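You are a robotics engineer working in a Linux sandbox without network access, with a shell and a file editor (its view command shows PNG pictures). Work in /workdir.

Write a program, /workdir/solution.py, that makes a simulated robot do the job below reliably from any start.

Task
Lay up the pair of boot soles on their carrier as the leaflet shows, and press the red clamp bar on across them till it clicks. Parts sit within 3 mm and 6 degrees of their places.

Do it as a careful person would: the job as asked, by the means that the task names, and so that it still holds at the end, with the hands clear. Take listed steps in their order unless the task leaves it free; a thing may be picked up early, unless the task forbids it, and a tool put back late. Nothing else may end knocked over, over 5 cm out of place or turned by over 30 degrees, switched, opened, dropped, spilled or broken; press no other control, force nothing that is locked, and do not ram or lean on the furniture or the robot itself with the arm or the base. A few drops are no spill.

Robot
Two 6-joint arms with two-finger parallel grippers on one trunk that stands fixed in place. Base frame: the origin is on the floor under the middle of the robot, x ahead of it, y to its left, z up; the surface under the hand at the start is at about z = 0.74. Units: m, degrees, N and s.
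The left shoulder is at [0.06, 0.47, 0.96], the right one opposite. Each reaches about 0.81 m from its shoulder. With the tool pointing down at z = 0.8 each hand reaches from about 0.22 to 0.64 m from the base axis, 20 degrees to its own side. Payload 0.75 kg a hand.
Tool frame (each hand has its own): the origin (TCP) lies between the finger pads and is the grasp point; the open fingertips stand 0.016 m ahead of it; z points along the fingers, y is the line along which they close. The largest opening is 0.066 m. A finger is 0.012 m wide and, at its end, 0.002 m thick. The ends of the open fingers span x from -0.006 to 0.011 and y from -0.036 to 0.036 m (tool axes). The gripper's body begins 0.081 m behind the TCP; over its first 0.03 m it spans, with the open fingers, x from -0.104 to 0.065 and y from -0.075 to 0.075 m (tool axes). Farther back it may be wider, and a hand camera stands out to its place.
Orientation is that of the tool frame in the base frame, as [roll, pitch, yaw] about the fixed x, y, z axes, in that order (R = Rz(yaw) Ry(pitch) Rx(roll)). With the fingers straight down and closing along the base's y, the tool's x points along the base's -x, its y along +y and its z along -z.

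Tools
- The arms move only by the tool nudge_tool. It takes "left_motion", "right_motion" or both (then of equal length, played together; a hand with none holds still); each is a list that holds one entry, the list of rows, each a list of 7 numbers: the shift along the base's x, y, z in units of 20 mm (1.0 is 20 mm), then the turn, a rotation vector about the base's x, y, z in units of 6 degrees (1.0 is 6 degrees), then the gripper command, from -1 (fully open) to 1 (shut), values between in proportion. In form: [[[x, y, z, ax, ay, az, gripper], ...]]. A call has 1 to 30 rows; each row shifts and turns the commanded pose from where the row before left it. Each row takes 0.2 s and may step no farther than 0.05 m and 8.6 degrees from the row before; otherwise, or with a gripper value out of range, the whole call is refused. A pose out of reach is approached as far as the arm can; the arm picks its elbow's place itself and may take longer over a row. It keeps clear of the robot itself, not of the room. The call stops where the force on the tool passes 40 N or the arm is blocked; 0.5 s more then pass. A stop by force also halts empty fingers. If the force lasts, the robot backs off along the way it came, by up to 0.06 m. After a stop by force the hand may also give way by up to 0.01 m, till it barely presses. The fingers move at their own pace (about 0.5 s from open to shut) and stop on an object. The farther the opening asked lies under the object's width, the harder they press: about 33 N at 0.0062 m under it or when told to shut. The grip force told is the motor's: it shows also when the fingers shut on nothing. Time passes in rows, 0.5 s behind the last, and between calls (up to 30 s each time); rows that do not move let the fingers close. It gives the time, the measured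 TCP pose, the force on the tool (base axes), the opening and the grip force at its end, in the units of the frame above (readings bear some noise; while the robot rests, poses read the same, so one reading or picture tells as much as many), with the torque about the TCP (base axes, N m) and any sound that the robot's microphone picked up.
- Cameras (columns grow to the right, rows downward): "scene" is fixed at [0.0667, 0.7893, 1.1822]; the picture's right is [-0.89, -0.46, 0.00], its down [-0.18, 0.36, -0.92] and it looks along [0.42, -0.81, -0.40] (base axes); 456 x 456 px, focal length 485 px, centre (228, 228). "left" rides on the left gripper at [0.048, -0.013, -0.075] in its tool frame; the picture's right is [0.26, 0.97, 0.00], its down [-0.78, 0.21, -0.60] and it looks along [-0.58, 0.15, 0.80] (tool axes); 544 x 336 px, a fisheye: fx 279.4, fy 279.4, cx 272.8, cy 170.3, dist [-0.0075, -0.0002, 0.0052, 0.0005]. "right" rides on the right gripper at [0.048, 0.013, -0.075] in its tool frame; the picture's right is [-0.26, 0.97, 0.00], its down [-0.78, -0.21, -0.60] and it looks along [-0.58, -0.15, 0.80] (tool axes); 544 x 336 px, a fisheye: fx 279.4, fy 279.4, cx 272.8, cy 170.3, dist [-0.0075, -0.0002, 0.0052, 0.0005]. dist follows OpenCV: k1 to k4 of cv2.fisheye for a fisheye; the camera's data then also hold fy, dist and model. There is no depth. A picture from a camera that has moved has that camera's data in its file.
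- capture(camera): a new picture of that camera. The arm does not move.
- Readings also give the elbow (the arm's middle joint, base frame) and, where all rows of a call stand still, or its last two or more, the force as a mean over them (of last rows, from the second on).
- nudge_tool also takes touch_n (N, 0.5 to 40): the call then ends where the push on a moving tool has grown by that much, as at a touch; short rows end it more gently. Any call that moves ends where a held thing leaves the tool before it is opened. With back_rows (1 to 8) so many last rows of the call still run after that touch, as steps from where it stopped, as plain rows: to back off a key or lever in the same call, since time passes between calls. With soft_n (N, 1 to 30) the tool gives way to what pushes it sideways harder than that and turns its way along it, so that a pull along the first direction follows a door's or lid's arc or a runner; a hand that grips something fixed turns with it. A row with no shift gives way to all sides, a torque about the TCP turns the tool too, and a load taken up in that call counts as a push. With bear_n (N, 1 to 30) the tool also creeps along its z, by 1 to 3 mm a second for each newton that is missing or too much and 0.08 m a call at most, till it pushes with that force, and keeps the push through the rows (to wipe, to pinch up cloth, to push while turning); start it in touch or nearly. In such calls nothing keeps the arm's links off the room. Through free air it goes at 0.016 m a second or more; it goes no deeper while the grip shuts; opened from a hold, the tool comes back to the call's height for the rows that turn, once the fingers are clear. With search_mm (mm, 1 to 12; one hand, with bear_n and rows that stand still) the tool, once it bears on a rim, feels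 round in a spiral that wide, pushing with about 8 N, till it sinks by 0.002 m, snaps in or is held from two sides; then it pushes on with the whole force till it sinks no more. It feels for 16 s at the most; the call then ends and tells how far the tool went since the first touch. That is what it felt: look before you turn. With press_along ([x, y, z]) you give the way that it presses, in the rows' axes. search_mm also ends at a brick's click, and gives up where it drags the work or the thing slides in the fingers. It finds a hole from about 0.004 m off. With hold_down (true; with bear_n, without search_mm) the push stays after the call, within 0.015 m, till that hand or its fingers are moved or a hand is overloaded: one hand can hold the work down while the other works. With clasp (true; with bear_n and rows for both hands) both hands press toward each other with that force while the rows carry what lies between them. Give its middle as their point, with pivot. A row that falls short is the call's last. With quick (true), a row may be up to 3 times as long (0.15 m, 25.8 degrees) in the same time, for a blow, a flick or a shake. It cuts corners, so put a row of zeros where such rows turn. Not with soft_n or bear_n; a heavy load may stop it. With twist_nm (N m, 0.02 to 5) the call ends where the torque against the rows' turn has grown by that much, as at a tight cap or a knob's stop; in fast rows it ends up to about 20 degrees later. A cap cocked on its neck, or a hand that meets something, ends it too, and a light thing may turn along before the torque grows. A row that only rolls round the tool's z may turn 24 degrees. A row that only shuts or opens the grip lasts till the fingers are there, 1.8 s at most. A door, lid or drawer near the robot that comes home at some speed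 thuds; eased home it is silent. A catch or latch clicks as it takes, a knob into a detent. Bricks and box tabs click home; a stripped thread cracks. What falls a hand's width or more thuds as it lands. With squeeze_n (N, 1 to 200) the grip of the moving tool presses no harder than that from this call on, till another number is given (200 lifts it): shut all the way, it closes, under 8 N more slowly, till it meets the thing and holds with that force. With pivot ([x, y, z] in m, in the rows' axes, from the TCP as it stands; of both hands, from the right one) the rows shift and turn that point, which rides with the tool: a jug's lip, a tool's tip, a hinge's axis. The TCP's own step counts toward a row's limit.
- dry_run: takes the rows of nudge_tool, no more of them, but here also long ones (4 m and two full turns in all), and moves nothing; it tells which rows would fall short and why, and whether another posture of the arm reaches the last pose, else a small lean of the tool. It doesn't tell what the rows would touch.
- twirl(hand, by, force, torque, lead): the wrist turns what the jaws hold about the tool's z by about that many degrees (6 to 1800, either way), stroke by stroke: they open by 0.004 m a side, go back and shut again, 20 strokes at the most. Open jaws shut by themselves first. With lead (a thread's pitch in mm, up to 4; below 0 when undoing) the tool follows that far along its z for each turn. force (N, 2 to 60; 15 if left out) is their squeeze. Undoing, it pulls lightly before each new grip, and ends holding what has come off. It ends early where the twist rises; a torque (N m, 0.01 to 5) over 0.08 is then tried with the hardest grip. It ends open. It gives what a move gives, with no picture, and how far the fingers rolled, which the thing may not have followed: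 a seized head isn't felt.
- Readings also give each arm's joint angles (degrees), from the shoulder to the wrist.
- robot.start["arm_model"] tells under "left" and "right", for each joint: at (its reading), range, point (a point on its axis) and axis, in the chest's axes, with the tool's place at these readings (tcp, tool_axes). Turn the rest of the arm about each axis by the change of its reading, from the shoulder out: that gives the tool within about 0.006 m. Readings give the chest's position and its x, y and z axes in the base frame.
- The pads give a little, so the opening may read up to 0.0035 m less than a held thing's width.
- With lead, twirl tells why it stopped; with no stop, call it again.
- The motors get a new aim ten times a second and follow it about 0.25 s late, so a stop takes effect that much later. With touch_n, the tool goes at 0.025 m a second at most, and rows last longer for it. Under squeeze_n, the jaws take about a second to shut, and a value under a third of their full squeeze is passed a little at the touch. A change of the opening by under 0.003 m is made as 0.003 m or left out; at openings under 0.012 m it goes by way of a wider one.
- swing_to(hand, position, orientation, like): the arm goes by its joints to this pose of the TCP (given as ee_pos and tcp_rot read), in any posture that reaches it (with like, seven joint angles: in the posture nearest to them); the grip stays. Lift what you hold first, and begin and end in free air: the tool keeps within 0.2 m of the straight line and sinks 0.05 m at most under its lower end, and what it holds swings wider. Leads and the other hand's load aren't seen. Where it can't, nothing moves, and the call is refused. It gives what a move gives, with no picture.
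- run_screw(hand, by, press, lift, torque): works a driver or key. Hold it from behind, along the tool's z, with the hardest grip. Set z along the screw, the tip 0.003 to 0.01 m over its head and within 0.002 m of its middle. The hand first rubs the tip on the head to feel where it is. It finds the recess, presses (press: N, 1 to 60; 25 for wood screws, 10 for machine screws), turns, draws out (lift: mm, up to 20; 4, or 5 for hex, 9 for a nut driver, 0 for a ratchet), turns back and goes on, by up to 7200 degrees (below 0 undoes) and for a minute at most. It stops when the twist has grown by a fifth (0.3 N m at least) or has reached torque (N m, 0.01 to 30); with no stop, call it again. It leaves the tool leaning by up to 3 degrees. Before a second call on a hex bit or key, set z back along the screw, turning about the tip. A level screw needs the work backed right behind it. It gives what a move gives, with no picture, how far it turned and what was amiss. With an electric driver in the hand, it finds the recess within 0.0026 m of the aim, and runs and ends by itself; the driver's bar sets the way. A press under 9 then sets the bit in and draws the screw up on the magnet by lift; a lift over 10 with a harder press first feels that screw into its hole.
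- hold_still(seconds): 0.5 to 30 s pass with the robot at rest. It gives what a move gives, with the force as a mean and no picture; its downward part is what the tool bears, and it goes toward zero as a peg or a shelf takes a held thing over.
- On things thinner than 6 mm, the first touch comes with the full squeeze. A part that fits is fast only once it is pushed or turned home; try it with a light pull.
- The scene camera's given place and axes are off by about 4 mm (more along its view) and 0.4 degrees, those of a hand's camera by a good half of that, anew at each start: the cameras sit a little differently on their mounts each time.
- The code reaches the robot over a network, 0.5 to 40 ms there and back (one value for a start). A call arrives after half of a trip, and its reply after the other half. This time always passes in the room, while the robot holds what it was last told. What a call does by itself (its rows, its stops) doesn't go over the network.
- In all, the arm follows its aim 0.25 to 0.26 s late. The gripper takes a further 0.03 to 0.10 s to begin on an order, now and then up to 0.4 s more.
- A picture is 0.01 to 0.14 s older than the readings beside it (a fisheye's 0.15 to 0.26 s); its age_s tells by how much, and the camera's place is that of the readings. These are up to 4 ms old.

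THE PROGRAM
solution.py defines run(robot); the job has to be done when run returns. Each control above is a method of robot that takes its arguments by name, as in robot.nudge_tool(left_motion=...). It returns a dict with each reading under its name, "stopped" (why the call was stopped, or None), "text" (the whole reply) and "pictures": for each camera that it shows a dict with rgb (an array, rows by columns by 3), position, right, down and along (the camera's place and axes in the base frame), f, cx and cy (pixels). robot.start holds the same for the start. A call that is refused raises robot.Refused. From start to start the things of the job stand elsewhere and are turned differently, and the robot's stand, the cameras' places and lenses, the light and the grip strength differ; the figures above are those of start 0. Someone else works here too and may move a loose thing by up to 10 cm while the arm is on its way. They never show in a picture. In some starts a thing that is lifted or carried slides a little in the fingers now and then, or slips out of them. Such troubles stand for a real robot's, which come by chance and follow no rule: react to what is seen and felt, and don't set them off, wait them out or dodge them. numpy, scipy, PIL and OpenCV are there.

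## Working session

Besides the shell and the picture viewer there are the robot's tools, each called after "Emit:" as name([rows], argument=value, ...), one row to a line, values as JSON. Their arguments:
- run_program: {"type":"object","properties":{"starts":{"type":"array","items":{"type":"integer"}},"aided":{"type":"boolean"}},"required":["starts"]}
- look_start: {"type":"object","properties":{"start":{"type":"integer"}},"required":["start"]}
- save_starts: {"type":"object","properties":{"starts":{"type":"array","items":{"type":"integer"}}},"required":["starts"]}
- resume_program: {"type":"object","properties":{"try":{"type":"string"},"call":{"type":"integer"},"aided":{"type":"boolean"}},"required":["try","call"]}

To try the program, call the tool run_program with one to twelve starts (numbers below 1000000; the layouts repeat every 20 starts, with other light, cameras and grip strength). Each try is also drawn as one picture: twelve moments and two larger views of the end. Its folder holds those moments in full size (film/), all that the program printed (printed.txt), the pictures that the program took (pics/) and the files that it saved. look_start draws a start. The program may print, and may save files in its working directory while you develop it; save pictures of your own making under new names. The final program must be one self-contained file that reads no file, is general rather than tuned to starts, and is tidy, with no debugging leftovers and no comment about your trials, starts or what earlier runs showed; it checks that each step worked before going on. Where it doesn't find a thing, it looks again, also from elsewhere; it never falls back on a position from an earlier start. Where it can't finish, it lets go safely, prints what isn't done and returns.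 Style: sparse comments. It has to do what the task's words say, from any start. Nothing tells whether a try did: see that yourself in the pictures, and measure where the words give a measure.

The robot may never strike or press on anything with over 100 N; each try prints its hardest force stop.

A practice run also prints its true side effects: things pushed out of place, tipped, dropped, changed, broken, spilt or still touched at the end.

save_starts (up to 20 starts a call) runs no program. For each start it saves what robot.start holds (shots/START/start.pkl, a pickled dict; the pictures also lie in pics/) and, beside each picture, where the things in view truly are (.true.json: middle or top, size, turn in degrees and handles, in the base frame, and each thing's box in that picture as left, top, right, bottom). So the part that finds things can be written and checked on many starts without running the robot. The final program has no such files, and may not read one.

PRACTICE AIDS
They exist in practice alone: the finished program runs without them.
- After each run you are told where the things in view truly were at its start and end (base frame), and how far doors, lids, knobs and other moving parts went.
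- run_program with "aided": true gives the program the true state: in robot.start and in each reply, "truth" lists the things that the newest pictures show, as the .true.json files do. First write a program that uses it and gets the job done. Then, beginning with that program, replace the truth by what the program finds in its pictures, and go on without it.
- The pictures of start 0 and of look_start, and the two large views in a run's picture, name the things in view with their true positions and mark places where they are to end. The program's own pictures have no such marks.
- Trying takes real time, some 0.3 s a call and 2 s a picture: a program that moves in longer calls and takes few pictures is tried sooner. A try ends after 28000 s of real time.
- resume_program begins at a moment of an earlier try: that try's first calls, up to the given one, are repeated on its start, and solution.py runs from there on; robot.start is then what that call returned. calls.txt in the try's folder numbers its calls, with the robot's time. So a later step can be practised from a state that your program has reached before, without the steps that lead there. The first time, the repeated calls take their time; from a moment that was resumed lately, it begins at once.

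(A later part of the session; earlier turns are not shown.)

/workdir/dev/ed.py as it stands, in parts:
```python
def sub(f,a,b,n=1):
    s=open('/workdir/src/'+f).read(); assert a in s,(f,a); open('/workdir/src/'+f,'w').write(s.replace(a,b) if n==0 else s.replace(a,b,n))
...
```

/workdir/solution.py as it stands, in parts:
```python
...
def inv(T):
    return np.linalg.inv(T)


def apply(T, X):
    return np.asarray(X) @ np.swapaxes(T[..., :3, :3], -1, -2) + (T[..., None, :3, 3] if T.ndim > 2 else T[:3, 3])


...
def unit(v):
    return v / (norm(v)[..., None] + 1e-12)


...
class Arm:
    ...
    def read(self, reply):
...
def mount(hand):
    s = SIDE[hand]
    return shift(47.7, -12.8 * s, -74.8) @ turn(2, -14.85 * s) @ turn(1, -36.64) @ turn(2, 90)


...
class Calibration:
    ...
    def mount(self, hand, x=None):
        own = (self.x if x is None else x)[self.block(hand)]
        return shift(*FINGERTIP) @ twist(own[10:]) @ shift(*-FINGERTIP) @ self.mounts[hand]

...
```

Emit:
run_program(starts=[320,321,322,323,324,325,326,327,328,329,330,331], aided=false)

```text
start 320: the program ran to its end; ended at 1180 s after 552 calls; force stops 0; side effects: none; picture: runs/038_start320/film.png
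truly, at the start (base frame, m): sole carrier middle [0.488, 0.0, 0.769], turned -90.0 degrees; heel counter middle [0.35, 0.213, 0.775], turned 71.0 degrees; toe guard middle [0.613, 0.208, 0.766], turned -90.0 degrees; heel cushion middle [0.442, 0.195, 0.754], turned -113.0 degrees; nylon shank middle [0.478, 0.278, 0.754], turned -90.0 degrees; forefoot pad middle [0.533, 0.2, 0.754], turned -90.0 degrees; left insole middle [0.48, -0.39, 0.763], turned -87.0 degrees; heel counter middle [0.334, -0.235, 0.775], turned -85.0 degrees; toe guard middle [0.617, -0.225, 0.766], turned -69.0 degrees; heel cushion middle [0.438, -0.243, 0.754], turned 78.0 degrees; nylon shank middle [0.392, -0.327, 0.754], turned -104.0 degrees; forefoot pad middle [0.515, -0.208, 0.754], turned -87.0 degrees; right insole middle [0.487, 0.379, 0.763], turned -90.0 degrees; clamp bar middle [0.485, -0.462, 0.756], turned -177.0 degrees; sole parts board middle [0.477, -0.32, 0.75], turned -87.0 degrees; sole parts board middle [0.488, 0.29, 0.75], turned -90.0 degrees
truly, at the end (base frame, m): sole carrier middle [0.488, -0.001, 0.769], turned -90.0 degrees; heel counter middle [0.371, 0.074, 0.798], turned -90.0 degrees; toe guard middle [0.605, 0.057, 0.789], turned -97.0 degrees; left insole middle [0.488, 0.064, 0.784], turned -90.0 degrees; heel counter middle [0.37, -0.075, 0.798], turned -90.0 degrees; toe guard middle [0.604, -0.061, 0.789], turned -84.0 degrees; right insole middle [0.486, -0.066, 0.784], turned -90.0 degrees; clamp bar middle [0.488, -0.001, 0.794], turned 90.0 degrees; sole parts board middle [0.477, -0.32, 0.75], turned -87.0 degrees; sole parts board middle [0.488, 0.29, 0.75], turned -90.0 degrees; orange t-shirt middle [0.506, -0.698, 0.784], its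 own corners (two of the hem, then the upper outer ends) [[0.6, -0.689, 0.744], [0.496, -0.717, 0.742], [0.587, -0.569, 0.752], [0.575, -0.757, 0.741]], the middle of its top edge [0.396, -0.665, 0.744], 12% lying open
Both soles are laid up and the clamp bar has clicked.

start 321: the program ran to its end; ended at 1177 s after 508 calls; force stops 0; side effects: none; picture: runs/038_start321/film.png
truly, at the start (base frame, m): sole carrier middle [0.538, -0.05, 0.769], turned -90.0 degrees; heel counter middle [0.396, 0.161, 0.775], turned 35.0 degrees; toe guard middle [0.69, 0.163, 0.765], turned 176.0 degrees; heel cushion middle [0.498, 0.131, 0.754], turned -25.0 degrees; nylon shank middle [0.56, 0.228, 0.754], turned -94.0 degrees; forefoot pad middle [0.583, 0.15, 0.754], turned -90.0 degrees; left insole middle [0.537, -0.429, 0.763], turned -90.0 degrees; heel counter middle [0.43, -0.272, 0.775], turned 78.0 degrees; toe guard middle [0.714, -0.285, 0.764], turned -98.0 degrees; heel cushion middle [0.532, -0.279, 0.754], turned 85.0 degrees; nylon shank middle [0.528, -0.328, 0.754], turned -90.0 degrees; forefoot pad middle [0.619, -0.246, 0.754], turned -176.0 degrees; right insole middle [0.537, 0.329, 0.763], turned -90.0 degrees; clamp bar middle [0.573, -0.514, 0.756], turned -178.0 degrees; sole parts board middle [0.538, -0.36, 0.75], turned -90.0 degrees; sole parts board middle [0.538, 0.24, 0.75], turned -90.0 degrees
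truly, at the end (base frame, m): sole carrier middle [0.514, -0.056, 0.769], turned -90.0 degrees; heel counter middle [0.397, 0.018, 0.798], turned -90.0 degrees; toe guard middle [0.631, 0.003, 0.789], turned -96.0 degrees; left insole middle [0.513, 0.008, 0.784], turned -90.0 degrees; heel counter middle [0.396, -0.129, 0.798], turned -90.0 degrees; toe guard middle [0.63, -0.115, 0.789], turned -83.0 degrees; right insole middle [0.512, -0.121, 0.784], turned -90.0 degrees; clamp bar middle [0.514, -0.056, 0.794], turned 90.0 degrees; sole parts board middle [0.538, -0.36, 0.75], turned -90.0 degrees; sole parts board middle [0.538, 0.24, 0.75], turned -90.0 degrees; orange t-shirt middle [0.556, -0.748, 0.784], its own corners (two of the hem, then the upper outer ends) [[0.65, -0.739, 0.744], [0.546, -0.767, 0.742], [0.637, -0.619, 0.752], [0.625, -0.807, 0.741]], the middle of its top edge [0.446, -0.715, 0.744], 12% lying open
Both soles are laid up and the clamp bar has clicked.

start 322: the program ran to its end; ended at 1157 s after 528 calls; force stops 0; side effects: none; picture: runs/038_start322/film.png
truly, at the start (base frame, m): sole carrier middle [0.488, 0.0, 0.769], turned -90.0 degrees; heel counter middle [0.306, 0.216, 0.772], turned 90.0 degrees; toe guard middle [0.613, 0.208, 0.766], turned -90.0 degrees; heel cushion middle [0.433, 0.175, 0.754], turned -123.0 degrees; nylon shank middle [0.505, 0.285, 0.754], turned 119.0 degrees; forefoot pad middle [0.532, 0.211, 0.754], turned 170.0 degrees; left insole middle [0.487, -0.379, 0.763], turned -90.0 degrees; heel counter middle [0.32, -0.196, 0.775], turned 99.0 degrees; toe guard middle [0.659, -0.201, 0.764], turned 177.0 degrees; heel cushion middle [0.458, -0.195, 0.754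], turned -90.0 degrees; nylon shank middle [0.454, -0.289, 0.754], turned -173.0 degrees; forefoot pad middle [0.541, -0.244, 0.754], turned 165.0 degrees; right insole middle [0.487, 0.379, 0.763], turned -90.0 degrees; clamp bar middle [0.488, -0.452, 0.756], turned 180.0 degrees; sole parts board middle [0.488, 0.29, 0.75], turned -90.0 degrees; sole parts board middle [0.488, -0.31, 0.75], turned -90.0 degrees
truly, at the end (base frame, m): sole carrier middle [0.487, 0.0, 0.769], turned -90.0 degrees; heel counter middle [0.37, 0.076, 0.798], turned -90.0 degrees; toe guard middle [0.605, 0.058, 0.789], turned -97.0 degrees; left insole middle [0.487, 0.066, 0.784], turned -90.0 degrees; heel counter middle [0.369, -0.073, 0.798], turned -90.0 degrees; toe guard middle [0.604, -0.059, 0.789], turned -83.0 degrees; right insole middle [0.487, -0.064, 0.784], turned -91.0 degrees; clamp bar middle [0.487, 0.0, 0.794], turned 89.0 degrees; sole parts board middle [0.488, 0.29, 0.75], turned -90.0 degrees; sole parts board middle [0.488, -0.31, 0.75], turned -90.0 degrees; orange t-shirt middle [0.506, -0.698, 0.784], its own corners (two of the hem, then the upper outer ends) [[0.6, -0.689, 0.744], [0.496, -0.717, 0.742], [0.587, -0.569, 0.752], [0.575, -0.757, 0.741]], the middle of its top edge [0.396, -0.665, 0.744], 12% lying open
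Both soles are laid up and the clamp bar has clicked.

start 323: the program ran to its end; ended at 1201 s after 537 calls; force stops 0; side effects: none; picture: runs/038_start323/film.png
truly, at the start (base frame, m): sole carrier middle [0.488, 0.1, 0.769], turned -90.0 degrees; heel counter middle [0.342, 0.3, 0.775], turned -149.0 degrees; toe guard middle [0.632, 0.324, 0.766], turned -73.0 degrees; heel cushion middle [0.449, 0.28, 0.754], turned 79.0 degrees; nylon shank middle [0.494, 0.377, 0.754], turned 117.0 degrees; forefoot pad middle [0.533, 0.3, 0.754], turned -90.0 degrees; left insole middle [0.487, -0.279, 0.763], turned -90.0 degrees; heel counter middle [0.377, -0.15, 0.775], turned -178.0 degrees; toe guard middle [0.613, -0.108, 0.766], turned -90.0 degrees; heel cushion middle [0.43, -0.077, 0.754], turned -42.0 degrees; nylon shank middle [0.652, -0.22, 0.754], turned 172.0 degrees; forefoot pad middle [0.533, -0.1, 0.754], turned -90.0 degrees; right insole middle [0.487, 0.479, 0.763], turned -90.0 degrees; clamp bar middle [0.5, -0.363, 0.756], turned -1.0 degrees; sole parts board middle [0.488, 0.39, 0.75], turned -90.0 degrees; sole parts board middle [0.488, -0.21, 0.75], turned -90.0 degrees
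truly, at the end (base frame, m): sole carrier middle [0.488, 0.1, 0.769], turned -90.0 degrees; heel counter middle [0.37, 0.174, 0.798], turned -90.0 degrees; toe guard middle [0.605, 0.159, 0.789], turned -96.0 degrees; left insole middle [0.487, 0.165, 0.784], turned -90.0 degrees; heel counter middle [0.37, 0.026, 0.798], turned -90.0 degrees; toe guard middle [0.605, 0.042, 0.789], turned -82.0 degrees; right insole middle [0.489, 0.035, 0.784], turned -90.0 degrees; clamp bar middle [0.488, 0.1, 0.794], turned 91.0 degrees; sole parts board middle [0.488, 0.39, 0.75], turned -90.0 degrees; orange t-shirt middle [0.506, -0.598, 0.783], its own corners (two of the hem, then the upper outer ends) [[0.6, -0.589, 0.744], [0.496, -0.617, 0.742], [0.586, -0.468, 0.752], [0.575, -0.657, 0.741]], the middle of its top edge [0.396, -0.565, 0.744], 12% lying open; sole parts board middle [0.488, -0.21, 0.75], turned -90.0 degrees
Both soles are laid up and the clamp bar has clicked.

start 324: the program ran to its end; ended at 1204 s after 543 calls; force stops 0; side effects: none; picture: runs/038_start324/film.png
truly, at the start (base frame, m): sole carrier middle [0.488, -0.05, 0.769], turned -90.0 degrees; heel counter middle [0.33, 0.181, 0.773], turned -173.0 degrees; toe guard middle [0.613, 0.158, 0.766], turned -90.0 degrees; heel cushion middle [0.458, 0.145, 0.754], turned -90.0 degrees; nylon shank middle [0.478, 0.228, 0.754], turned -90.0 degrees; forefoot pad middle [0.533, 0.15, 0.754], turned -90.0 degrees; left insole middle [0.5, -0.44, 0.763], turned -93.0 degrees; heel counter middle [0.352, -0.256, 0.775], turned 33.0 degrees; toe guard middle [0.661, -0.245, 0.765], turned 177.0 degrees; heel cushion middle [0.479, -0.255, 0.754], turned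 -93.0 degrees; nylon shank middle [0.534, -0.386, 0.754], turned -93.0 degrees; forefoot pad middle [0.554, -0.263, 0.754], turned -93.0 degrees; right insole middle [0.487, 0.329, 0.763], turned -90.0 degrees; clamp bar middle [0.497, -0.513, 0.756], turned 177.0 degrees; sole parts board middle [0.488, 0.24, 0.75], turned -90.0 degrees; sole parts board middle [0.504, -0.371, 0.75], turned -93.0 degrees
truly, at the end (base frame, m): sole carrier middle [0.492, -0.055, 0.769], turned -90.0 degrees; heel counter middle [0.374, 0.018, 0.798], turned -91.0 degrees; toe guard middle [0.608, 0.004, 0.789], turned -96.0 degrees; left insole middle [0.491, 0.01, 0.784], turned -90.0 degrees; heel counter middle [0.375, -0.13, 0.798], turned -88.0 degrees; toe guard middle [0.609, -0.114, 0.789], turned -83.0 degrees; right insole middle [0.492, -0.12, 0.784], turned -90.0 degrees; clamp bar middle [0.492, -0.055, 0.794], turned 91.0 degrees; sole parts board middle [0.504, -0.371, 0.75], turned -93.0 degrees; sole parts board middle [0.488, 0.24, 0.75], turned -90.0 degrees; orange t-shirt middle [0.506, -0.748, 0.784], its own corners (two of the hem, then the upper outer ends) [[0.6, -0.739, 0.744], [0.496, -0.767, 0.742], [0.587, -0.619, 0.752], [0.575, -0.807, 0.741]], the middle of its top edge [0.396, -0.715, 0.744], 12% lying open; edge fence middle [0.593, 0.702, 0.769], turned -180.0 degrees
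Both soles are laid up and the clamp bar has clicked.

start 325: the program ran to its end; ended at 1082 s after 498 calls; force stops 0; side effects: none; picture: runs/038_start325/film.png
truly, at the start (base frame, m): sole carrier middle [0.488, 0.05, 0.769], turned -90.0 degrees; heel counter middle [0.357, 0.295, 0.775], turned 6.0 degrees; toe guard middle [0.613, 0.258, 0.766], turned -90.0 degrees; heel cushion middle [0.458, 0.245, 0.754], turned -90.0 degrees; nylon shank middle [0.478, 0.328, 0.754], turned -90.0 degrees; forefoot pad middle [0.533, 0.25, 0.754], turned -90.0 degrees; left insole middle [0.487, -0.329, 0.763], turned -90.0 degrees; heel counter middle [0.324, -0.173, 0.774], turned 18.0 degrees; toe guard middle [0.661, -0.16, 0.764], turned -100.0 degrees; heel cushion middle [0.428, -0.14, 0.754], turned 110.0 degrees; nylon shank middle [0.436, -0.239, 0.754], turned -122.0 degrees; forefoot pad middle [0.533, -0.15, 0.754], turned -90.0 degrees; right insole middle [0.487, 0.429, 0.763], turned -90.0 degrees; clamp bar middle [0.488, -0.402, 0.756], turned -180.0 degrees; sole parts board middle [0.488, -0.26, 0.75], turned -90.0 degrees; sole parts board middle [0.488, 0.34, 0.75], turned -90.0 degrees
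truly, at the end (base frame, m): sole carrier middle [0.493, 0.045, 0.769], turned -91.0 degrees; heel counter middle [0.376, 0.122, 0.798], turned -91.0 degrees; toe guard middle [0.61, 0.102, 0.789], turned -98.0 degrees; left insole middle [0.493, 0.11, 0.784], turned -91.0 degrees; heel counter middle [0.373, -0.026, 0.798], turned -92.0 degrees; toe guard middle [0.608, -0.016, 0.789], turned -84.0 degrees; right insole middle [0.491, -0.021, 0.784], turned -91.0 degrees; clamp bar middle [0.493, 0.045, 0.794], turned 89.0 degrees; sole parts board middle [0.488, 0.34, 0.75], turned -90.0 degrees; sole parts board middle [0.488, -0.26, 0.75], turned -90.0 degrees; orange t-shirt middle [0.506, -0.648, 0.784], its own corners (two of the hem, then the upper outer ends) [[0.6, -0.639, 0.744], [0.496, -0.667, 0.742], [0.587, -0.519, 0.752], [0.575, -0.707, 0.741]], the middle of its top edge [0.396, -0.615, 0.744], 12% lying open
Both soles are laid up and the clamp bar has clicked.

start 326: the program ran to its end; ended at 1414 s after 646 calls; force stops 0; side effects: none; picture: runs/038_start326/film.png
truly, at the start (base frame, m): sole carrier middle [0.538, 0.05, 0.769], turned -90.0 degrees; heel counter middle [0.413, 0.271, 0.775], turned 76.0 degrees; toe guard middle [0.663, 0.258, 0.766], turned -90.0 degrees; heel cushion middle [0.508, 0.245, 0.754], turned -90.0 degrees; nylon shank middle [0.528, 0.328, 0.754], turned -90.0 degrees; forefoot pad middle [0.583, 0.25, 0.754], turned -90.0 degrees; left insole middle [0.548, -0.336, 0.763], turned -89.0 degrees; heel counter middle [0.411, -0.162, 0.775], turned -167.0 degrees; toe guard middle [0.693, -0.175, 0.766], turned 117.0 degrees; heel cushion middle [0.525, -0.192, 0.754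], turned -54.0 degrees; nylon shank middle [0.442, -0.275, 0.754], turned 86.0 degrees; forefoot pad middle [0.59, -0.156, 0.754], turned -89.0 degrees; right insole middle [0.537, 0.429, 0.763], turned -90.0 degrees; clamp bar middle [0.55, -0.409, 0.756], turned -179.0 degrees; sole parts board middle [0.547, -0.267, 0.75], turned -89.0 degrees; sole parts board middle [0.538, 0.34, 0.75], turned -90.0 degrees
truly, at the end (base frame, m): sole carrier middle [0.509, 0.053, 0.769], turned -90.0 degrees; heel counter middle [0.39, 0.126, 0.798], turned -89.0 degrees; toe guard middle [0.625, 0.112, 0.789], turned -97.0 degrees; left insole middle [0.508, 0.118, 0.784], turned -90.0 degrees; heel counter middle [0.391, -0.021, 0.798], turned -90.0 degrees; toe guard middle [0.626, -0.005, 0.789], turned -83.0 degrees; right insole middle [0.508, -0.012, 0.784], turned -90.0 degrees; clamp bar middle [0.509, 0.053, 0.794], turned 90.0 degrees; sole parts board middle [0.538, 0.34, 0.75], turned -90.0 degrees; sole parts board middle [0.547, -0.267, 0.75], turned -89.0 degrees; orange t-shirt middle [0.556, -0.648, 0.784], its own corners (two of the hem, then the upper outer ends) [[0.65, -0.639, 0.744], [0.546, -0.667, 0.742], [0.637, -0.519, 0.752], [0.625, -0.707, 0.741]], the middle of its top edge [0.446, -0.615, 0.744], 12% lying open
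Both soles are laid up and the clamp bar has clicked.

start 327: the program ran to its end; ended at 1033 s after 462 calls; force stops 0; side effects: none; picture: runs/038_start327/film.png
truly, at the start (base frame, m): sole carrier middle [0.438, 0.0, 0.769], turned -90.0 degrees; heel counter middle [0.318, 0.205, 0.775], turned -90.0 degrees; toe guard middle [0.563, 0.208, 0.766], turned -90.0 degrees; heel cushion middle [0.408, 0.195, 0.754], turned -90.0 degrees; nylon shank middle [0.471, 0.276, 0.754], turned 84.0 degrees; forefoot pad middle [0.483, 0.2, 0.754], turned -90.0 degrees; left insole middle [0.437, -0.379, 0.763], turned -90.0 degrees; heel counter middle [0.324, -0.237, 0.775], turned -78.0 degrees; toe guard middle [0.616, -0.232, 0.764], turned 47.0 degrees; heel cushion middle [0.408, -0.195, 0.754], turned -90.0 degrees; nylon shank middle [0.458, -0.261, 0.754], turned 85.0 degrees; forefoot pad middle [0.483, -0.2, 0.754], turned -90.0 degrees; right insole middle [0.437, 0.379, 0.763], turned -90.0 degrees; clamp bar middle [0.438, -0.452, 0.756], turned -180.0 degrees; sole parts board middle [0.438, -0.31, 0.75], turned -90.0 degrees; sole parts board middle [0.438, 0.29, 0.75], turned -90.0 degrees
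truly, at the end (base frame, m): sole carrier middle [0.438, 0.0, 0.769], turned -90.0 degrees; heel counter middle [0.32, 0.074, 0.798], turned -90.0 degrees; toe guard middle [0.555, 0.059, 0.789], turned -96.0 degrees; left insole middle [0.437, 0.064, 0.784], turned -90.0 degrees; heel counter middle [0.32, -0.075, 0.798], turned -90.0 degrees; toe guard middle [0.554, -0.059, 0.789], turned -83.0 degrees; right insole middle [0.437, -0.065, 0.784], turned -90.0 degrees; clamp bar middle [0.438, 0.0, 0.794], turned 90.0 degrees; sole parts board middle [0.438, -0.31, 0.75], turned -90.0 degrees; sole parts board middle [0.438, 0.29, 0.75], turned -90.0 degrees; orange t-shirt middle [0.456, -0.698, 0.784], its own corners (two of the hem, then the upper outer ends) [[0.55, -0.689, 0.744], [0.446, -0.717, 0.742], [0.537, -0.569, 0.752], [0.525, -0.757, 0.741]], the middle of its top edge [0.346, -0.665, 0.744], 12% lying open; polishing cloth middle [0.721, 0.388, 0.761], its own corners [[0.674, 0.344, 0.745], [0.721, 0.298, 0.745], [0.779, 0.433, 0.745], [0.659, 0.402, 0.752]], 22% lying open; edge fence middle [0.543, 0.752, 0.769], turned -180.0 degrees; rag tray middle [0.723, 0.365, 0.757], turned -90.0 degrees
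Both soles are laid up and the clamp bar has clicked.

start 328: the program ran to its end; ended at 1236 s after 593 calls; force stops 0; side effects: none; picture: runs/038_start328/film.png
truly, at the start (base frame, m): sole carrier middle [0.538, 0.0, 0.769], turned -90.0 degrees; heel counter middle [0.405, 0.237, 0.775], turned -18.0 degrees; toe guard middle [0.671, 0.214, 0.766], turned -90.0 degrees; heel cushion middle [0.514, 0.182, 0.754], turned -94.0 degrees; nylon shank middle [0.55, 0.27, 0.754], turned 105.0 degrees; forefoot pad middle [0.591, 0.206, 0.754], turned -90.0 degrees; left insole middle [0.581, -0.403, 0.763], turned -84.0 degrees; heel counter middle [0.443, -0.243, 0.775], turned -84.0 degrees; toe guard middle [0.687, -0.219, 0.766], turned -84.0 degrees; heel cushion middle [0.543, -0.21, 0.754], turned 23.0 degrees; nylon shank middle [0.482, -0.335, 0.754], turned 46.0 degrees; forefoot pad middle [0.606, -0.22, 0.754], turned -84.0 degrees; right insole middle [0.545, 0.386, 0.763], turned -90.0 degrees; clamp bar middle [0.589, -0.476, 0.756], turned -174.0 degrees; sole parts board middle [0.546, 0.296, 0.75], turned -90.0 degrees; sole parts board middle [0.574, -0.334, 0.75], turned -84.0 degrees
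truly, at the end (base frame, m): sole carrier middle [0.502, -0.007, 0.769], turned -91.0 degrees; heel counter middle [0.385, 0.069, 0.798], turned -91.0 degrees; toe guard middle [0.619, 0.05, 0.789], turned -98.0 degrees; left insole middle [0.503, 0.058, 0.784], turned -91.0 degrees; heel counter middle [0.383, -0.08, 0.798], turned -92.0 degrees; toe guard middle [0.618, -0.067, 0.789], turned -83.0 degrees; right insole middle [0.5, -0.072, 0.784], turned -91.0 degrees; clamp bar middle [0.502, -0.007, 0.794], turned 89.0 degrees; sole parts board middle [0.574, -0.334, 0.75], turned -84.0 degrees; sole parts board middle [0.546, 0.296, 0.75], turned -90.0 degrees; orange t-shirt middle [0.556, -0.698, 0.784], its own corners (two of the hem, then the upper outer ends) [[0.65, -0.689, 0.744], [0.546, -0.717, 0.742], [0.637, -0.569, 0.752], [0.625, -0.757, 0.741]], the middle of its top edge [0.446, -0.665, 0.744], 12% lying open
Both soles are laid up and the clamp bar has clicked.

start 329: the program ran to its end; ended at 1186 s after 529 calls; force stops 0; side effects: none; picture: runs/038_start329/film.png
truly, at the start (base frame, m): sole carrier middle [0.488, 0.0, 0.769], turned -90.0 degrees; heel counter middle [0.32, 0.202, 0.773], turned 166.0 degrees; toe guard middle [0.613, 0.208, 0.766], turned -90.0 degrees; heel cushion middle [0.458, 0.195, 0.754], turned -90.0 degrees; nylon shank middle [0.478, 0.278, 0.754], turned -90.0 degrees; forefoot pad middle [0.533, 0.2, 0.754], turned -90.0 degrees; left insole middle [0.487, -0.379, 0.763], turned -90.0 degrees; heel counter middle [0.35, -0.22, 0.775], turned 52.0 degrees; toe guard middle [0.627, -0.252, 0.766], turned 12.0 degrees; heel cushion middle [0.465, -0.219, 0.754],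 turned -80.0 degrees; nylon shank middle [0.469, -0.301, 0.754], turned -160.0 degrees; forefoot pad middle [0.533, -0.2, 0.754], turned -90.0 degrees; right insole middle [0.487, 0.379, 0.763], turned -90.0 degrees; clamp bar middle [0.488, -0.452, 0.756], turned -180.0 degrees; sole parts board middle [0.488, 0.29, 0.75], turned -90.0 degrees; sole parts board middle [0.488, -0.31, 0.75], turned -90.0 degrees
truly, at the end (base frame, m): sole carrier middle [0.488, 0.003, 0.769], turned -90.0 degrees; heel counter middle [0.37, 0.077, 0.798], turned -90.0 degrees; toe guard middle [0.604, 0.062, 0.789], turned -98.0 degrees; left insole middle [0.488, 0.068, 0.784], turned -90.0 degrees; heel counter middle [0.371, -0.071, 0.798], turned -90.0 degrees; toe guard middle [0.605, -0.055, 0.789], turned -83.0 degrees; right insole middle [0.489, -0.062, 0.784], turned -90.0 degrees; clamp bar middle [0.488, 0.003, 0.794], turned 90.0 degrees; sole parts board middle [0.488, -0.31, 0.75], turned -90.0 degrees; sole parts board middle [0.488, 0.29, 0.75], turned -90.0 degrees; orange t-shirt middle [0.506, -0.698, 0.784], its own corners (two of the hem, then the upper outer ends) [[0.6, -0.689, 0.744], [0.496, -0.717, 0.742], [0.587, -0.569, 0.752], [0.575, -0.757, 0.741]], the middle of its top edge [0.396, -0.665, 0.744], 12% lying open
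Both soles are laid up and the clamp bar has clicked.

start 330: the program ran to its end; ended at 1284 s after 567 calls; force stops 0; side effects: none; picture: runs/038_start330/film.png
truly, at the start (base frame, m): sole carrier middle [0.488, 0.05, 0.769], turned -90.0 degrees; heel counter middle [0.368, 0.255, 0.775], turned -90.0 degrees; toe guard middle [0.636, 0.297, 0.766], turned -77.0 degrees; heel cushion middle [0.44, 0.231, 0.754], turned 156.0 degrees; nylon shank middle [0.506, 0.332, 0.754], turned 50.0 degrees; forefoot pad middle [0.533, 0.25, 0.754], turned -90.0 degrees; left insole middle [0.487, -0.329, 0.763], turned -90.0 degrees; heel counter middle [0.334, -0.15, 0.774], turned -1.0 degrees; toe guard middle [0.622, -0.202, 0.766], turned 68.0 degrees; heel cushion middle [0.47, -0.143, 0.754], turned 83.0 degrees; nylon shank middle [0.412, -0.248, 0.754], turned 57.0 degrees; forefoot pad middle [0.533, -0.15, 0.754], turned -90.0 degrees; right insole middle [0.487, 0.429, 0.763], turned -90.0 degrees; clamp bar middle [0.488, -0.402, 0.756], turned -180.0 degrees; sole parts board middle [0.488, 0.34, 0.75], turned -90.0 degrees; sole parts board middle [0.488, -0.26, 0.75], turned -90.0 degrees
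truly, at the end (base frame, m): sole carrier middle [0.495, 0.045, 0.769], turned -90.0 degrees; heel counter middle [0.378, 0.118, 0.798], turned -89.0 degrees; toe guard middle [0.612, 0.103, 0.789], turned -97.0 degrees; left insole middle [0.496, 0.109, 0.784], turned -90.0 degrees; heel counter middle [0.378, -0.03, 0.798], turned -91.0 degrees; toe guard middle [0.612, -0.013, 0.789], turned -83.0 degrees; right insole middle [0.496, -0.02, 0.784], turned -90.0 degrees; clamp bar middle [0.495, 0.045, 0.794], turned 90.0 degrees; sole parts board middle [0.488, 0.34, 0.75], turned -90.0 degrees; sole parts board middle [0.488, -0.26, 0.75], turned -90.0 degrees; orange t-shirt middle [0.506, -0.648, 0.784], its own corners (two of the hem, then the upper outer ends) [[0.6, -0.639, 0.744], [0.496, -0.667, 0.742], [0.587, -0.519, 0.752], [0.575, -0.707, 0.741]], the middle of its top edge [0.396, -0.615, 0.744], 12% lying open
Both soles are laid up and the clamp bar has clicked.

start 331: the program ran to its end; ended at 1137 s after 495 calls; force stops 0; side effects: none; picture: runs/038_start331/film.png
truly, at the start (base frame, m): sole carrier middle [0.488, 0.0, 0.769], turned -90.0 degrees; heel counter middle [0.365, 0.238, 0.775], turned -136.0 degrees; toe guard middle [0.613, 0.208, 0.766], turned -90.0 degrees; heel cushion middle [0.458, 0.195, 0.754], turned -90.0 degrees; nylon shank middle [0.478, 0.278, 0.754], turned -90.0 degrees; forefoot pad middle [0.533, 0.2, 0.754], turned -90.0 degrees; left insole middle [0.488, -0.386, 0.763], turned -90.0 degrees; heel counter middle [0.337, -0.225, 0.775], turned 176.0 degrees; toe guard middle [0.641, -0.221, 0.765], turned 1.0 degrees; heel cushion middle [0.444, -0.223, 0.754],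 turned -64.0 degrees; nylon shank middle [0.478, -0.285, 0.754], turned -90.0 degrees; forefoot pad middle [0.535, -0.22, 0.754], turned 72.0 degrees; right insole middle [0.487, 0.379, 0.763], turned -90.0 degrees; clamp bar middle [0.488, -0.459, 0.756], turned -180.0 degrees; sole parts board middle [0.488, 0.29, 0.75], turned -90.0 degrees; sole parts board middle [0.488, -0.317, 0.75], turned -90.0 degrees
truly, at the end (base frame, m): sole carrier middle [0.488, 0.0, 0.769], turned -90.0 degrees; heel counter middle [0.371, 0.074, 0.798], turned -90.0 degrees; toe guard middle [0.605, 0.059, 0.789], turned -97.0 degrees; left insole middle [0.487, 0.064, 0.784], turned -90.0 degrees; heel counter middle [0.371, -0.074, 0.798], turned -90.0 degrees; toe guard middle [0.605, -0.059, 0.789], turned -83.0 degrees; right insole middle [0.487, -0.065, 0.784], turned -90.0 degrees; clamp bar middle [0.488, 0.0, 0.794], turned 90.0 degrees; sole parts board middle [0.488, -0.317, 0.75], turned -90.0 degrees; sole parts board middle [0.488, 0.29, 0.75], turned -90.0 degrees; orange t-shirt middle [0.506, -0.698, 0.784], its own corners (two of the hem, then the upper outer ends) [[0.6, -0.689, 0.744], [0.496, -0.717, 0.742], [0.587, -0.569, 0.752], [0.575, -0.757, 0.741]], the middle of its top edge [0.396, -0.665, 0.744], 12% lying open
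Both soles are laid up and the clamp bar has clicked.
```

```bash
cd /workdir; ls runs/038_start320; ls runs/038_start320/pics | head -5; ls runs/038_start320/pics | wc -l; ls runs/038_start320/film; head -12 runs/038_start320/calls.txt | cut -c1-260; for d in runs/038_*; do echo $d $(grep -ci "stopped\|thud\|left the\|slip" $d/calls.txt); done
```

```text
calls.txt
film
film.png
pics
printed.txt
solution.py
000_left.json
000_left.png
000_right.json
000_right.png
000_scene.json
290
00_0s.png
01_53s.png
02_100s.png
03_131s.png
04_193s.png
05_278s.png
06_388s.png
07_537s.png
08_748s.png
09_875s.png
10_1029s.png
11_1180s.png
1 2.0 s swing_to
2 3.5 s swing_to
3 10.1 s nudge_tool
4 11.8 s nudge_tool
5 11.8 s capture
6 18.4 s nudge_tool
7 18.4 s capture
8 23.4 s nudge_tool
9 23.4 s capture
10 30.0 s nudge_tool
11 31.9 s nudge_tool
12 31.9 s capture
runs/038_start320 0
runs/038_start321 0
runs/038_start322 0
runs/038_start323 0
runs/038_start324 0
runs/038_start325 0
runs/038_start326 0
runs/038_start327 0
runs/038_start328 0
runs/038_start329 0
runs/038_start330 0
runs/038_start331 0
```

View /workdir/runs/038_start326/film.png

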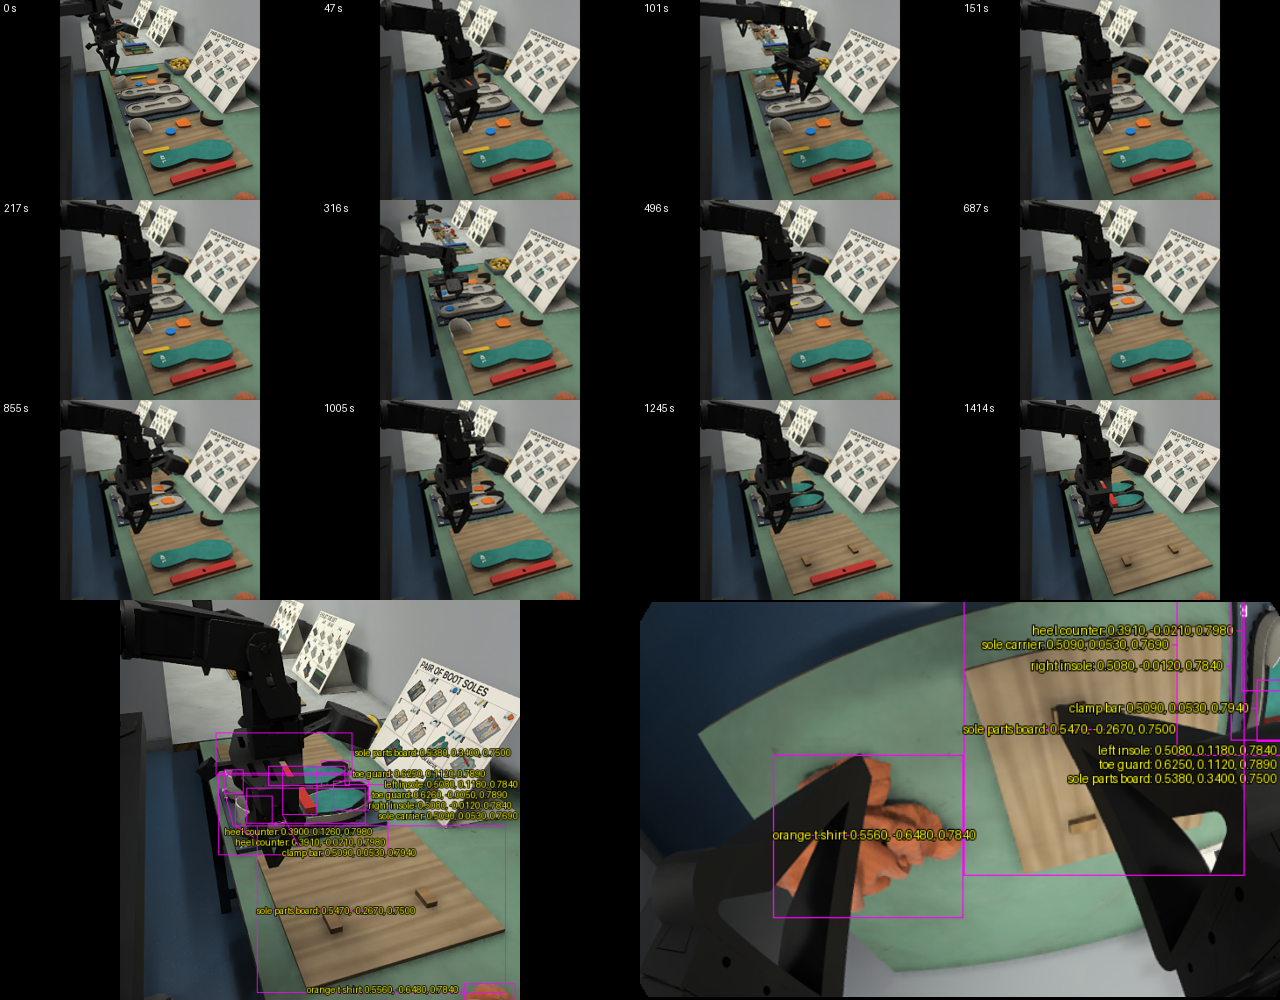

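```bash
cd /workdir && cut -d' ' -f4- runs/038_start3*/calls.txt | sort | uniq -c | sort -rn | head; cat runs/038_start320/pics/$(ls runs/038_start320/pics | grep json | sed -n 10p); ls runs/038_start320/pics | sed -n 7,14p
cat > dev/hidden.py <<'EOF'
"""Contact sheet of the review pictures taken before the insoles go on."""
import sys, glob, json, os
import numpy as np, cv2
sys.path.insert(0,'/workdir')
import solution as S
tiles=[]
for d in sorted(glob.glob('/workdir/runs/'+sys.argv[1])):
    fs=sorted(f for f in glob.glob(d+'/pics/*.json') if 'scene' not in f)
    rows=[]
    for f in fs:
        j=json.load(open(f)); p=np.array(j['position'])*1000; a=np.array(j['along'])
        rows.append((f,p,a))
    # review: three views in a row from about 240 + 95 mm, per hand, back to back
    def dist(r):
        hand='left' if 'left' in r[0] else 'right'
        R=np.array([json.load(open(r[0]))[k] for k in ('right','down','along')]).T
        way=R@S.unit(S.apply(S.inv(S.mount(hand)),S.FINGERTIP))
        t=(778-r[1][2])/way[2]
        return t, r[1]+t*way
    D=[dist(r) for r in rows]
    ok=[215<t<268 for t,_ in D]
    found=None
    for k in range(30,len(rows)-5):
        h=['left' in rows[k+i][0] for i in range(6)]
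        if all(ok[k:k+6]) and len(set(h[:3]))==1 and len(set(h[3:]))==1 and h[0]!=h[3]:
            found=k;break
    print(os.path.basename(d),found,len(rows))
    if found is None: continue
    for k in (found+int(sys.argv[3]),found+3+int(sys.argv[3])):
        im=cv2.imread(rows[k][0][:-5]+'.png')
        cv2.putText(im,os.path.basename(d)[-3:]+' '+os.path.basename(rows[k][0])[:-5],(150,20),0,0.6,(0,255,255),2)
        tiles.append(im)
while len(tiles)%12: tiles.append(np.zeros_like(tiles[0]))
for n in range(0,len(tiles),12):
    t=tiles[n:n+12]
    cv2.imwrite(f'/workdir/v/{sys.argv[2]}{n//12}.png',np.vstack([np.hstack(t[i:i+3]) for i in range(0,12,3)]))
EOF
python3 dev/hidden.py '038*' h 2
```

```text
   4757 nudge_tool
   1663 capture
     38 swing_to
{"position": [0.5081, 0.1509, 1.0663], "right": [-0.9804, -0.0657, -0.186], "down": [-0.1548, 0.8405, 0.5191], "along": [0.1222, 0.5377, -0.8343], "f": 279.4, "cx": 272.8, "cy": 170.3, "fy": 279.4, "dist": [-0.0075, -0.0002, 0.0052, 0.0005], "model": "fisheye", "age_s": 0.17}006_left.json
006_left.png
009_left.json
009_left.png
011_left.json
011_left.png
015_left.json
015_left.png
038_start320 100 144
038_start321 90 142
038_start322 92 138
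038_start323 94 132
038_start324 102 140
038_start325 90 130
038_start326 108 158
038_start327 82 124
038_start328 104 154
038_start329 96 138
038_start330 107 159
038_start331 86 128
```

View /workdir/v/h0.png

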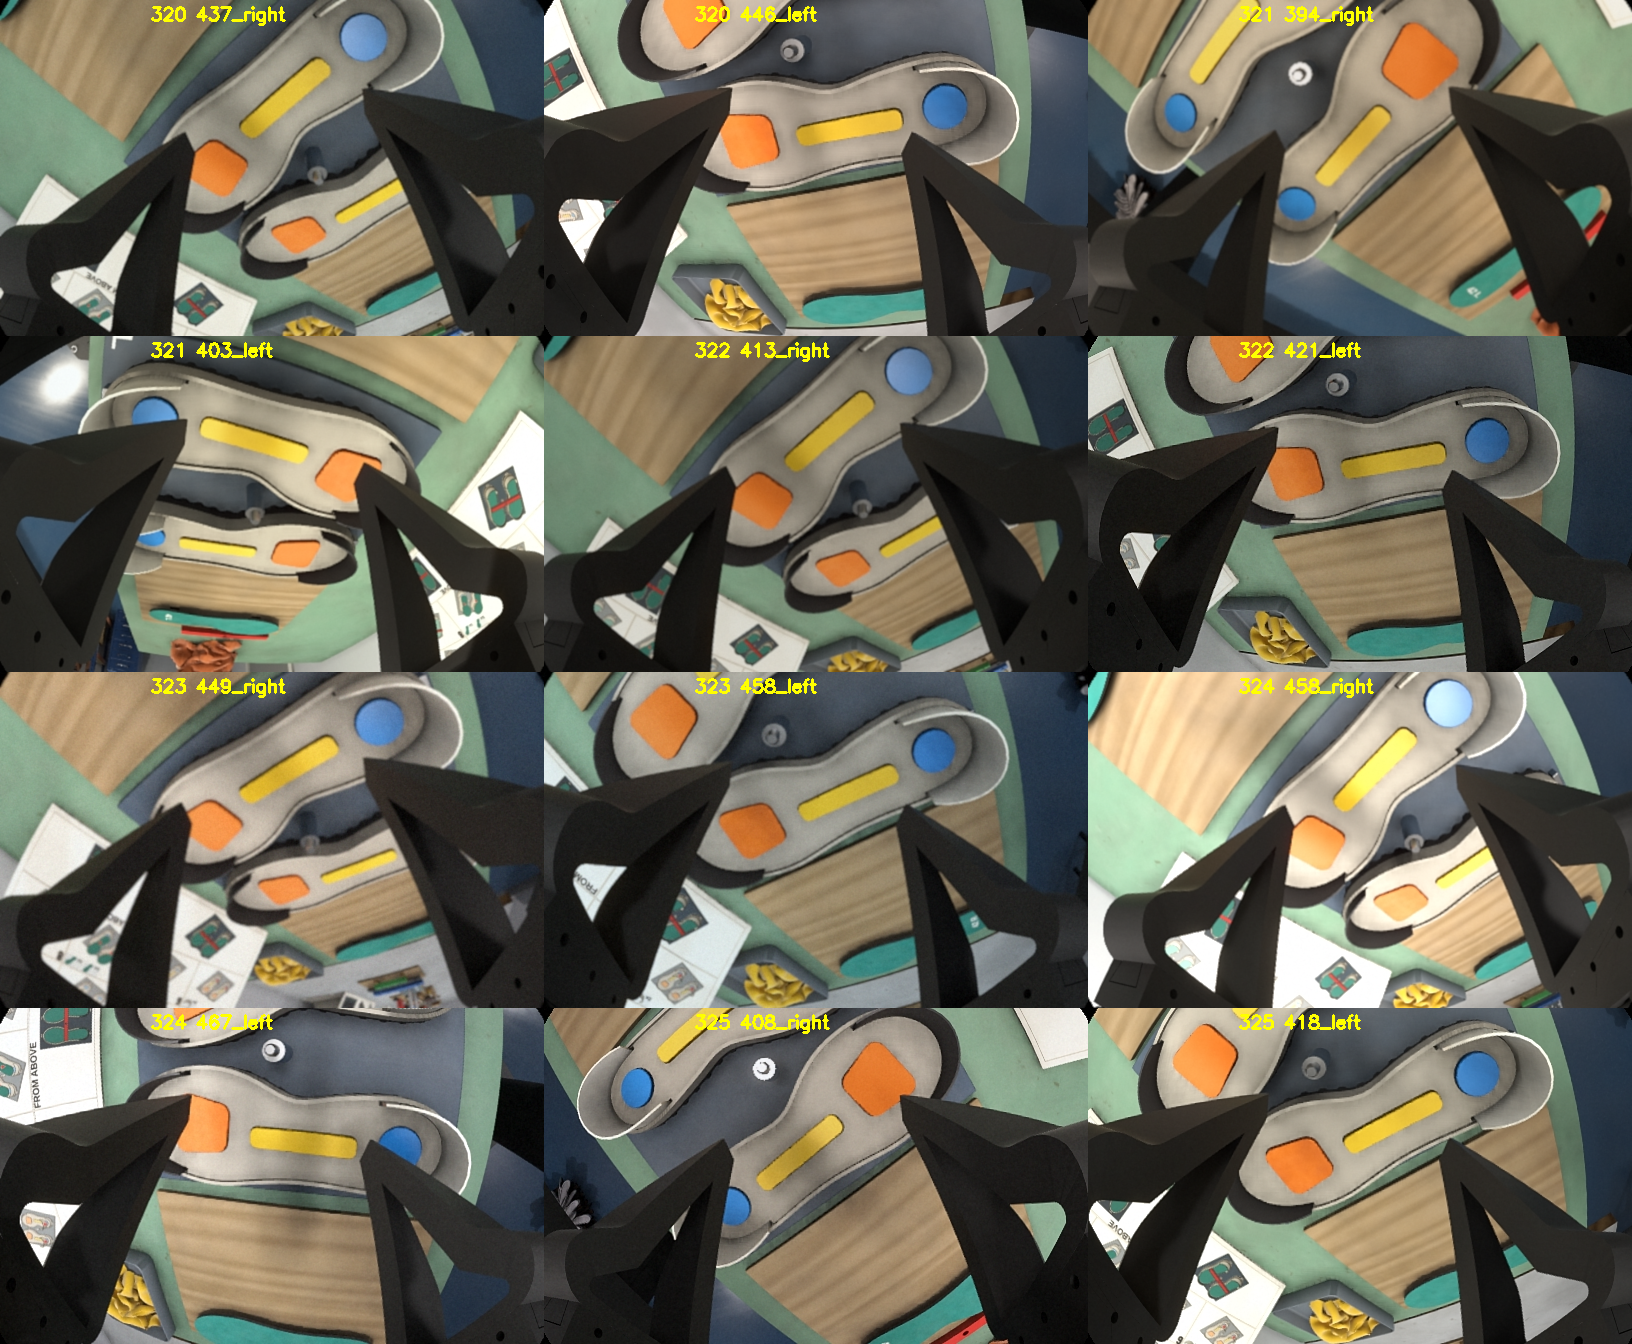

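View /workdir/v/h1.png

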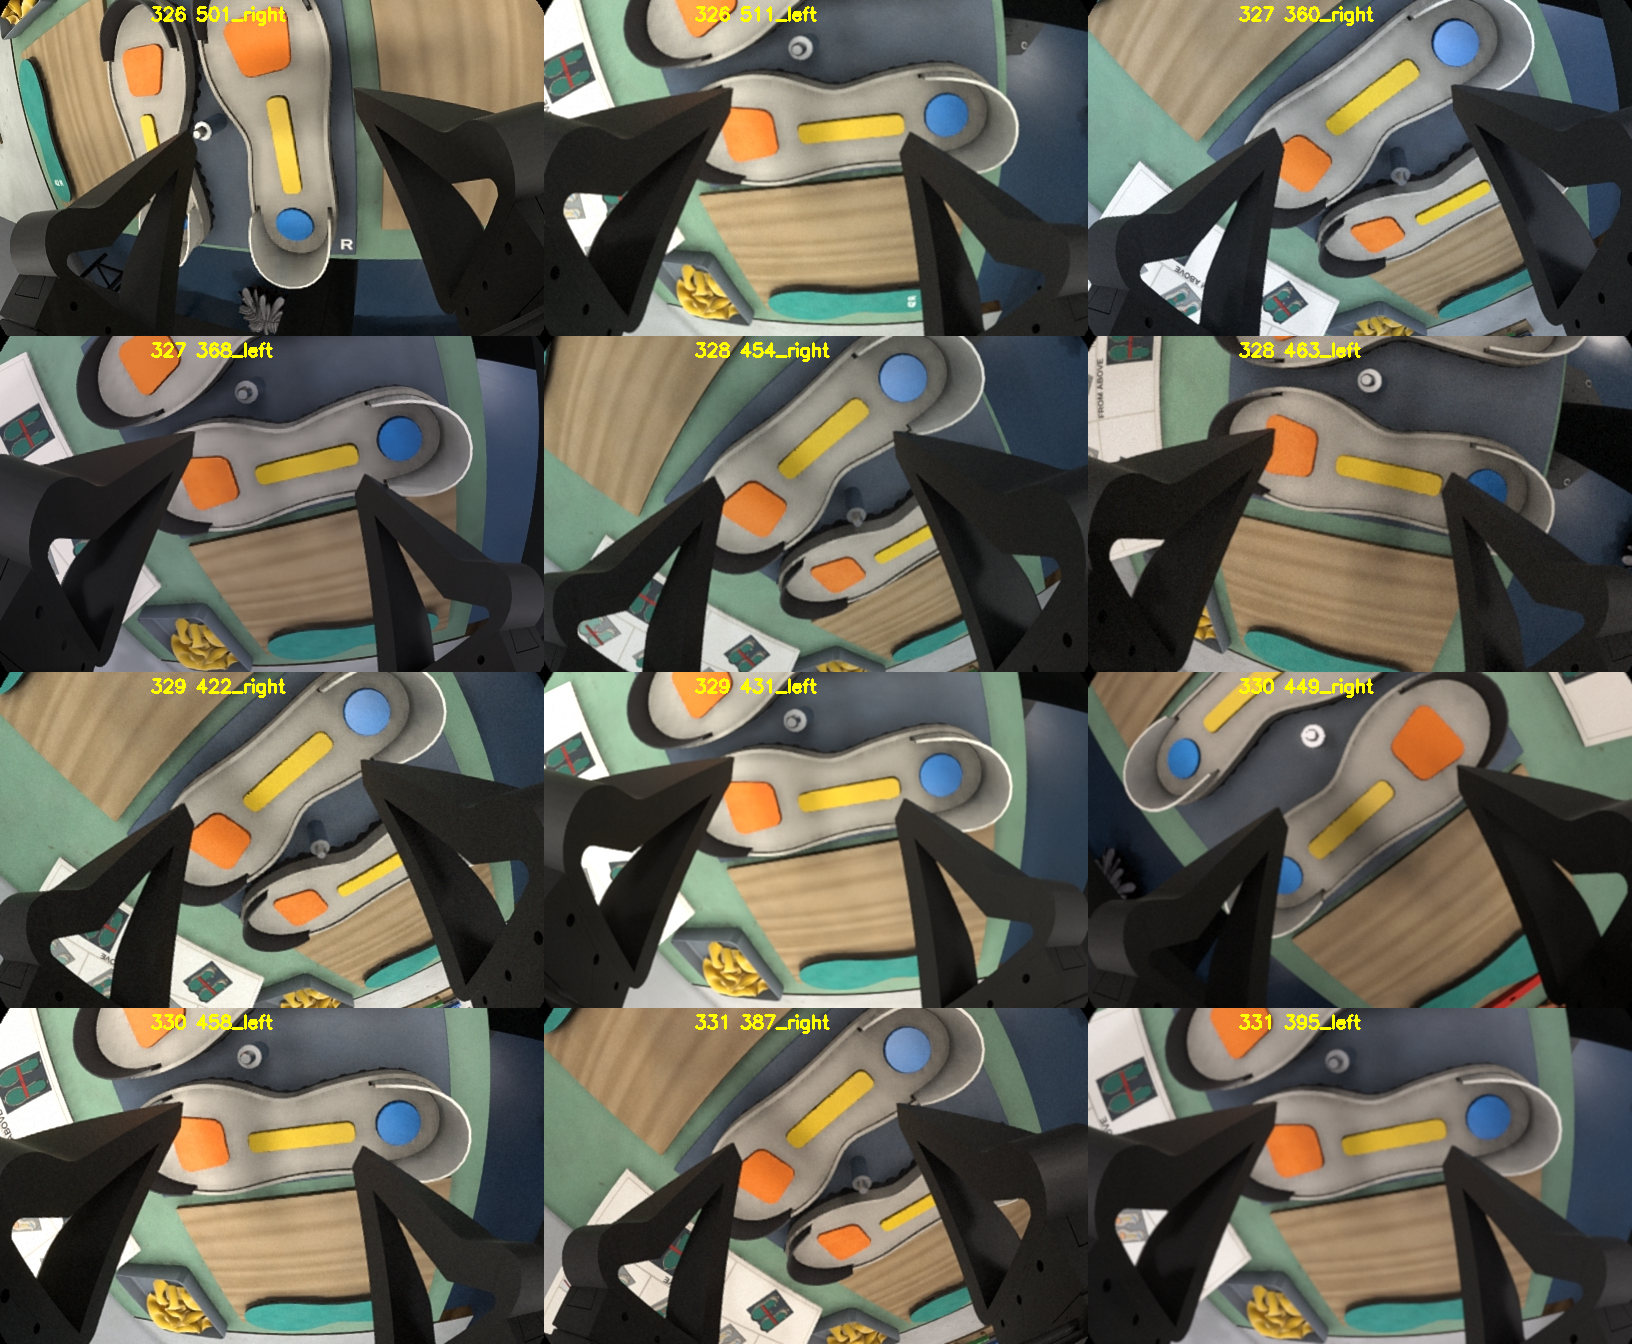

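```bash
cd /workdir && grep -n -A12 "def persist" src/h_lay.py
```

```text
355:    def persist(self, tries, step, *arguments):
356-        for tries_left in reversed(range(tries)):
357-            try:
358-                if self.shaken:
359-                    self.recover()
360-                return step(*arguments)
361-            except (Trouble, self.robot.Refused) as trouble:
362-                note('TROUBLE', None, None, None, None, trouble)  #dbg
363-                self.shaken = True
364-                if not tries_left:
365-                    raise
366-
367-    def advance(self):
```

```bash
cd /workdir && python3 - <<'EOF'
exec(open('/workdir/dev/ed.py').read())
sub('h_lay.py',"""                if not tries_left:
                    raise
""","""                if not tries_left:
                    raise
                print(f'Trying again: {trouble}.')
""")
EOF
./build.sh final && diff dev/final_v1.py solution.py; python3 -c "import solution"; cp solution.py dev/final_v2.py
```

```text
1726a1727
>                 print(f'Trying again: {trouble}.')
```

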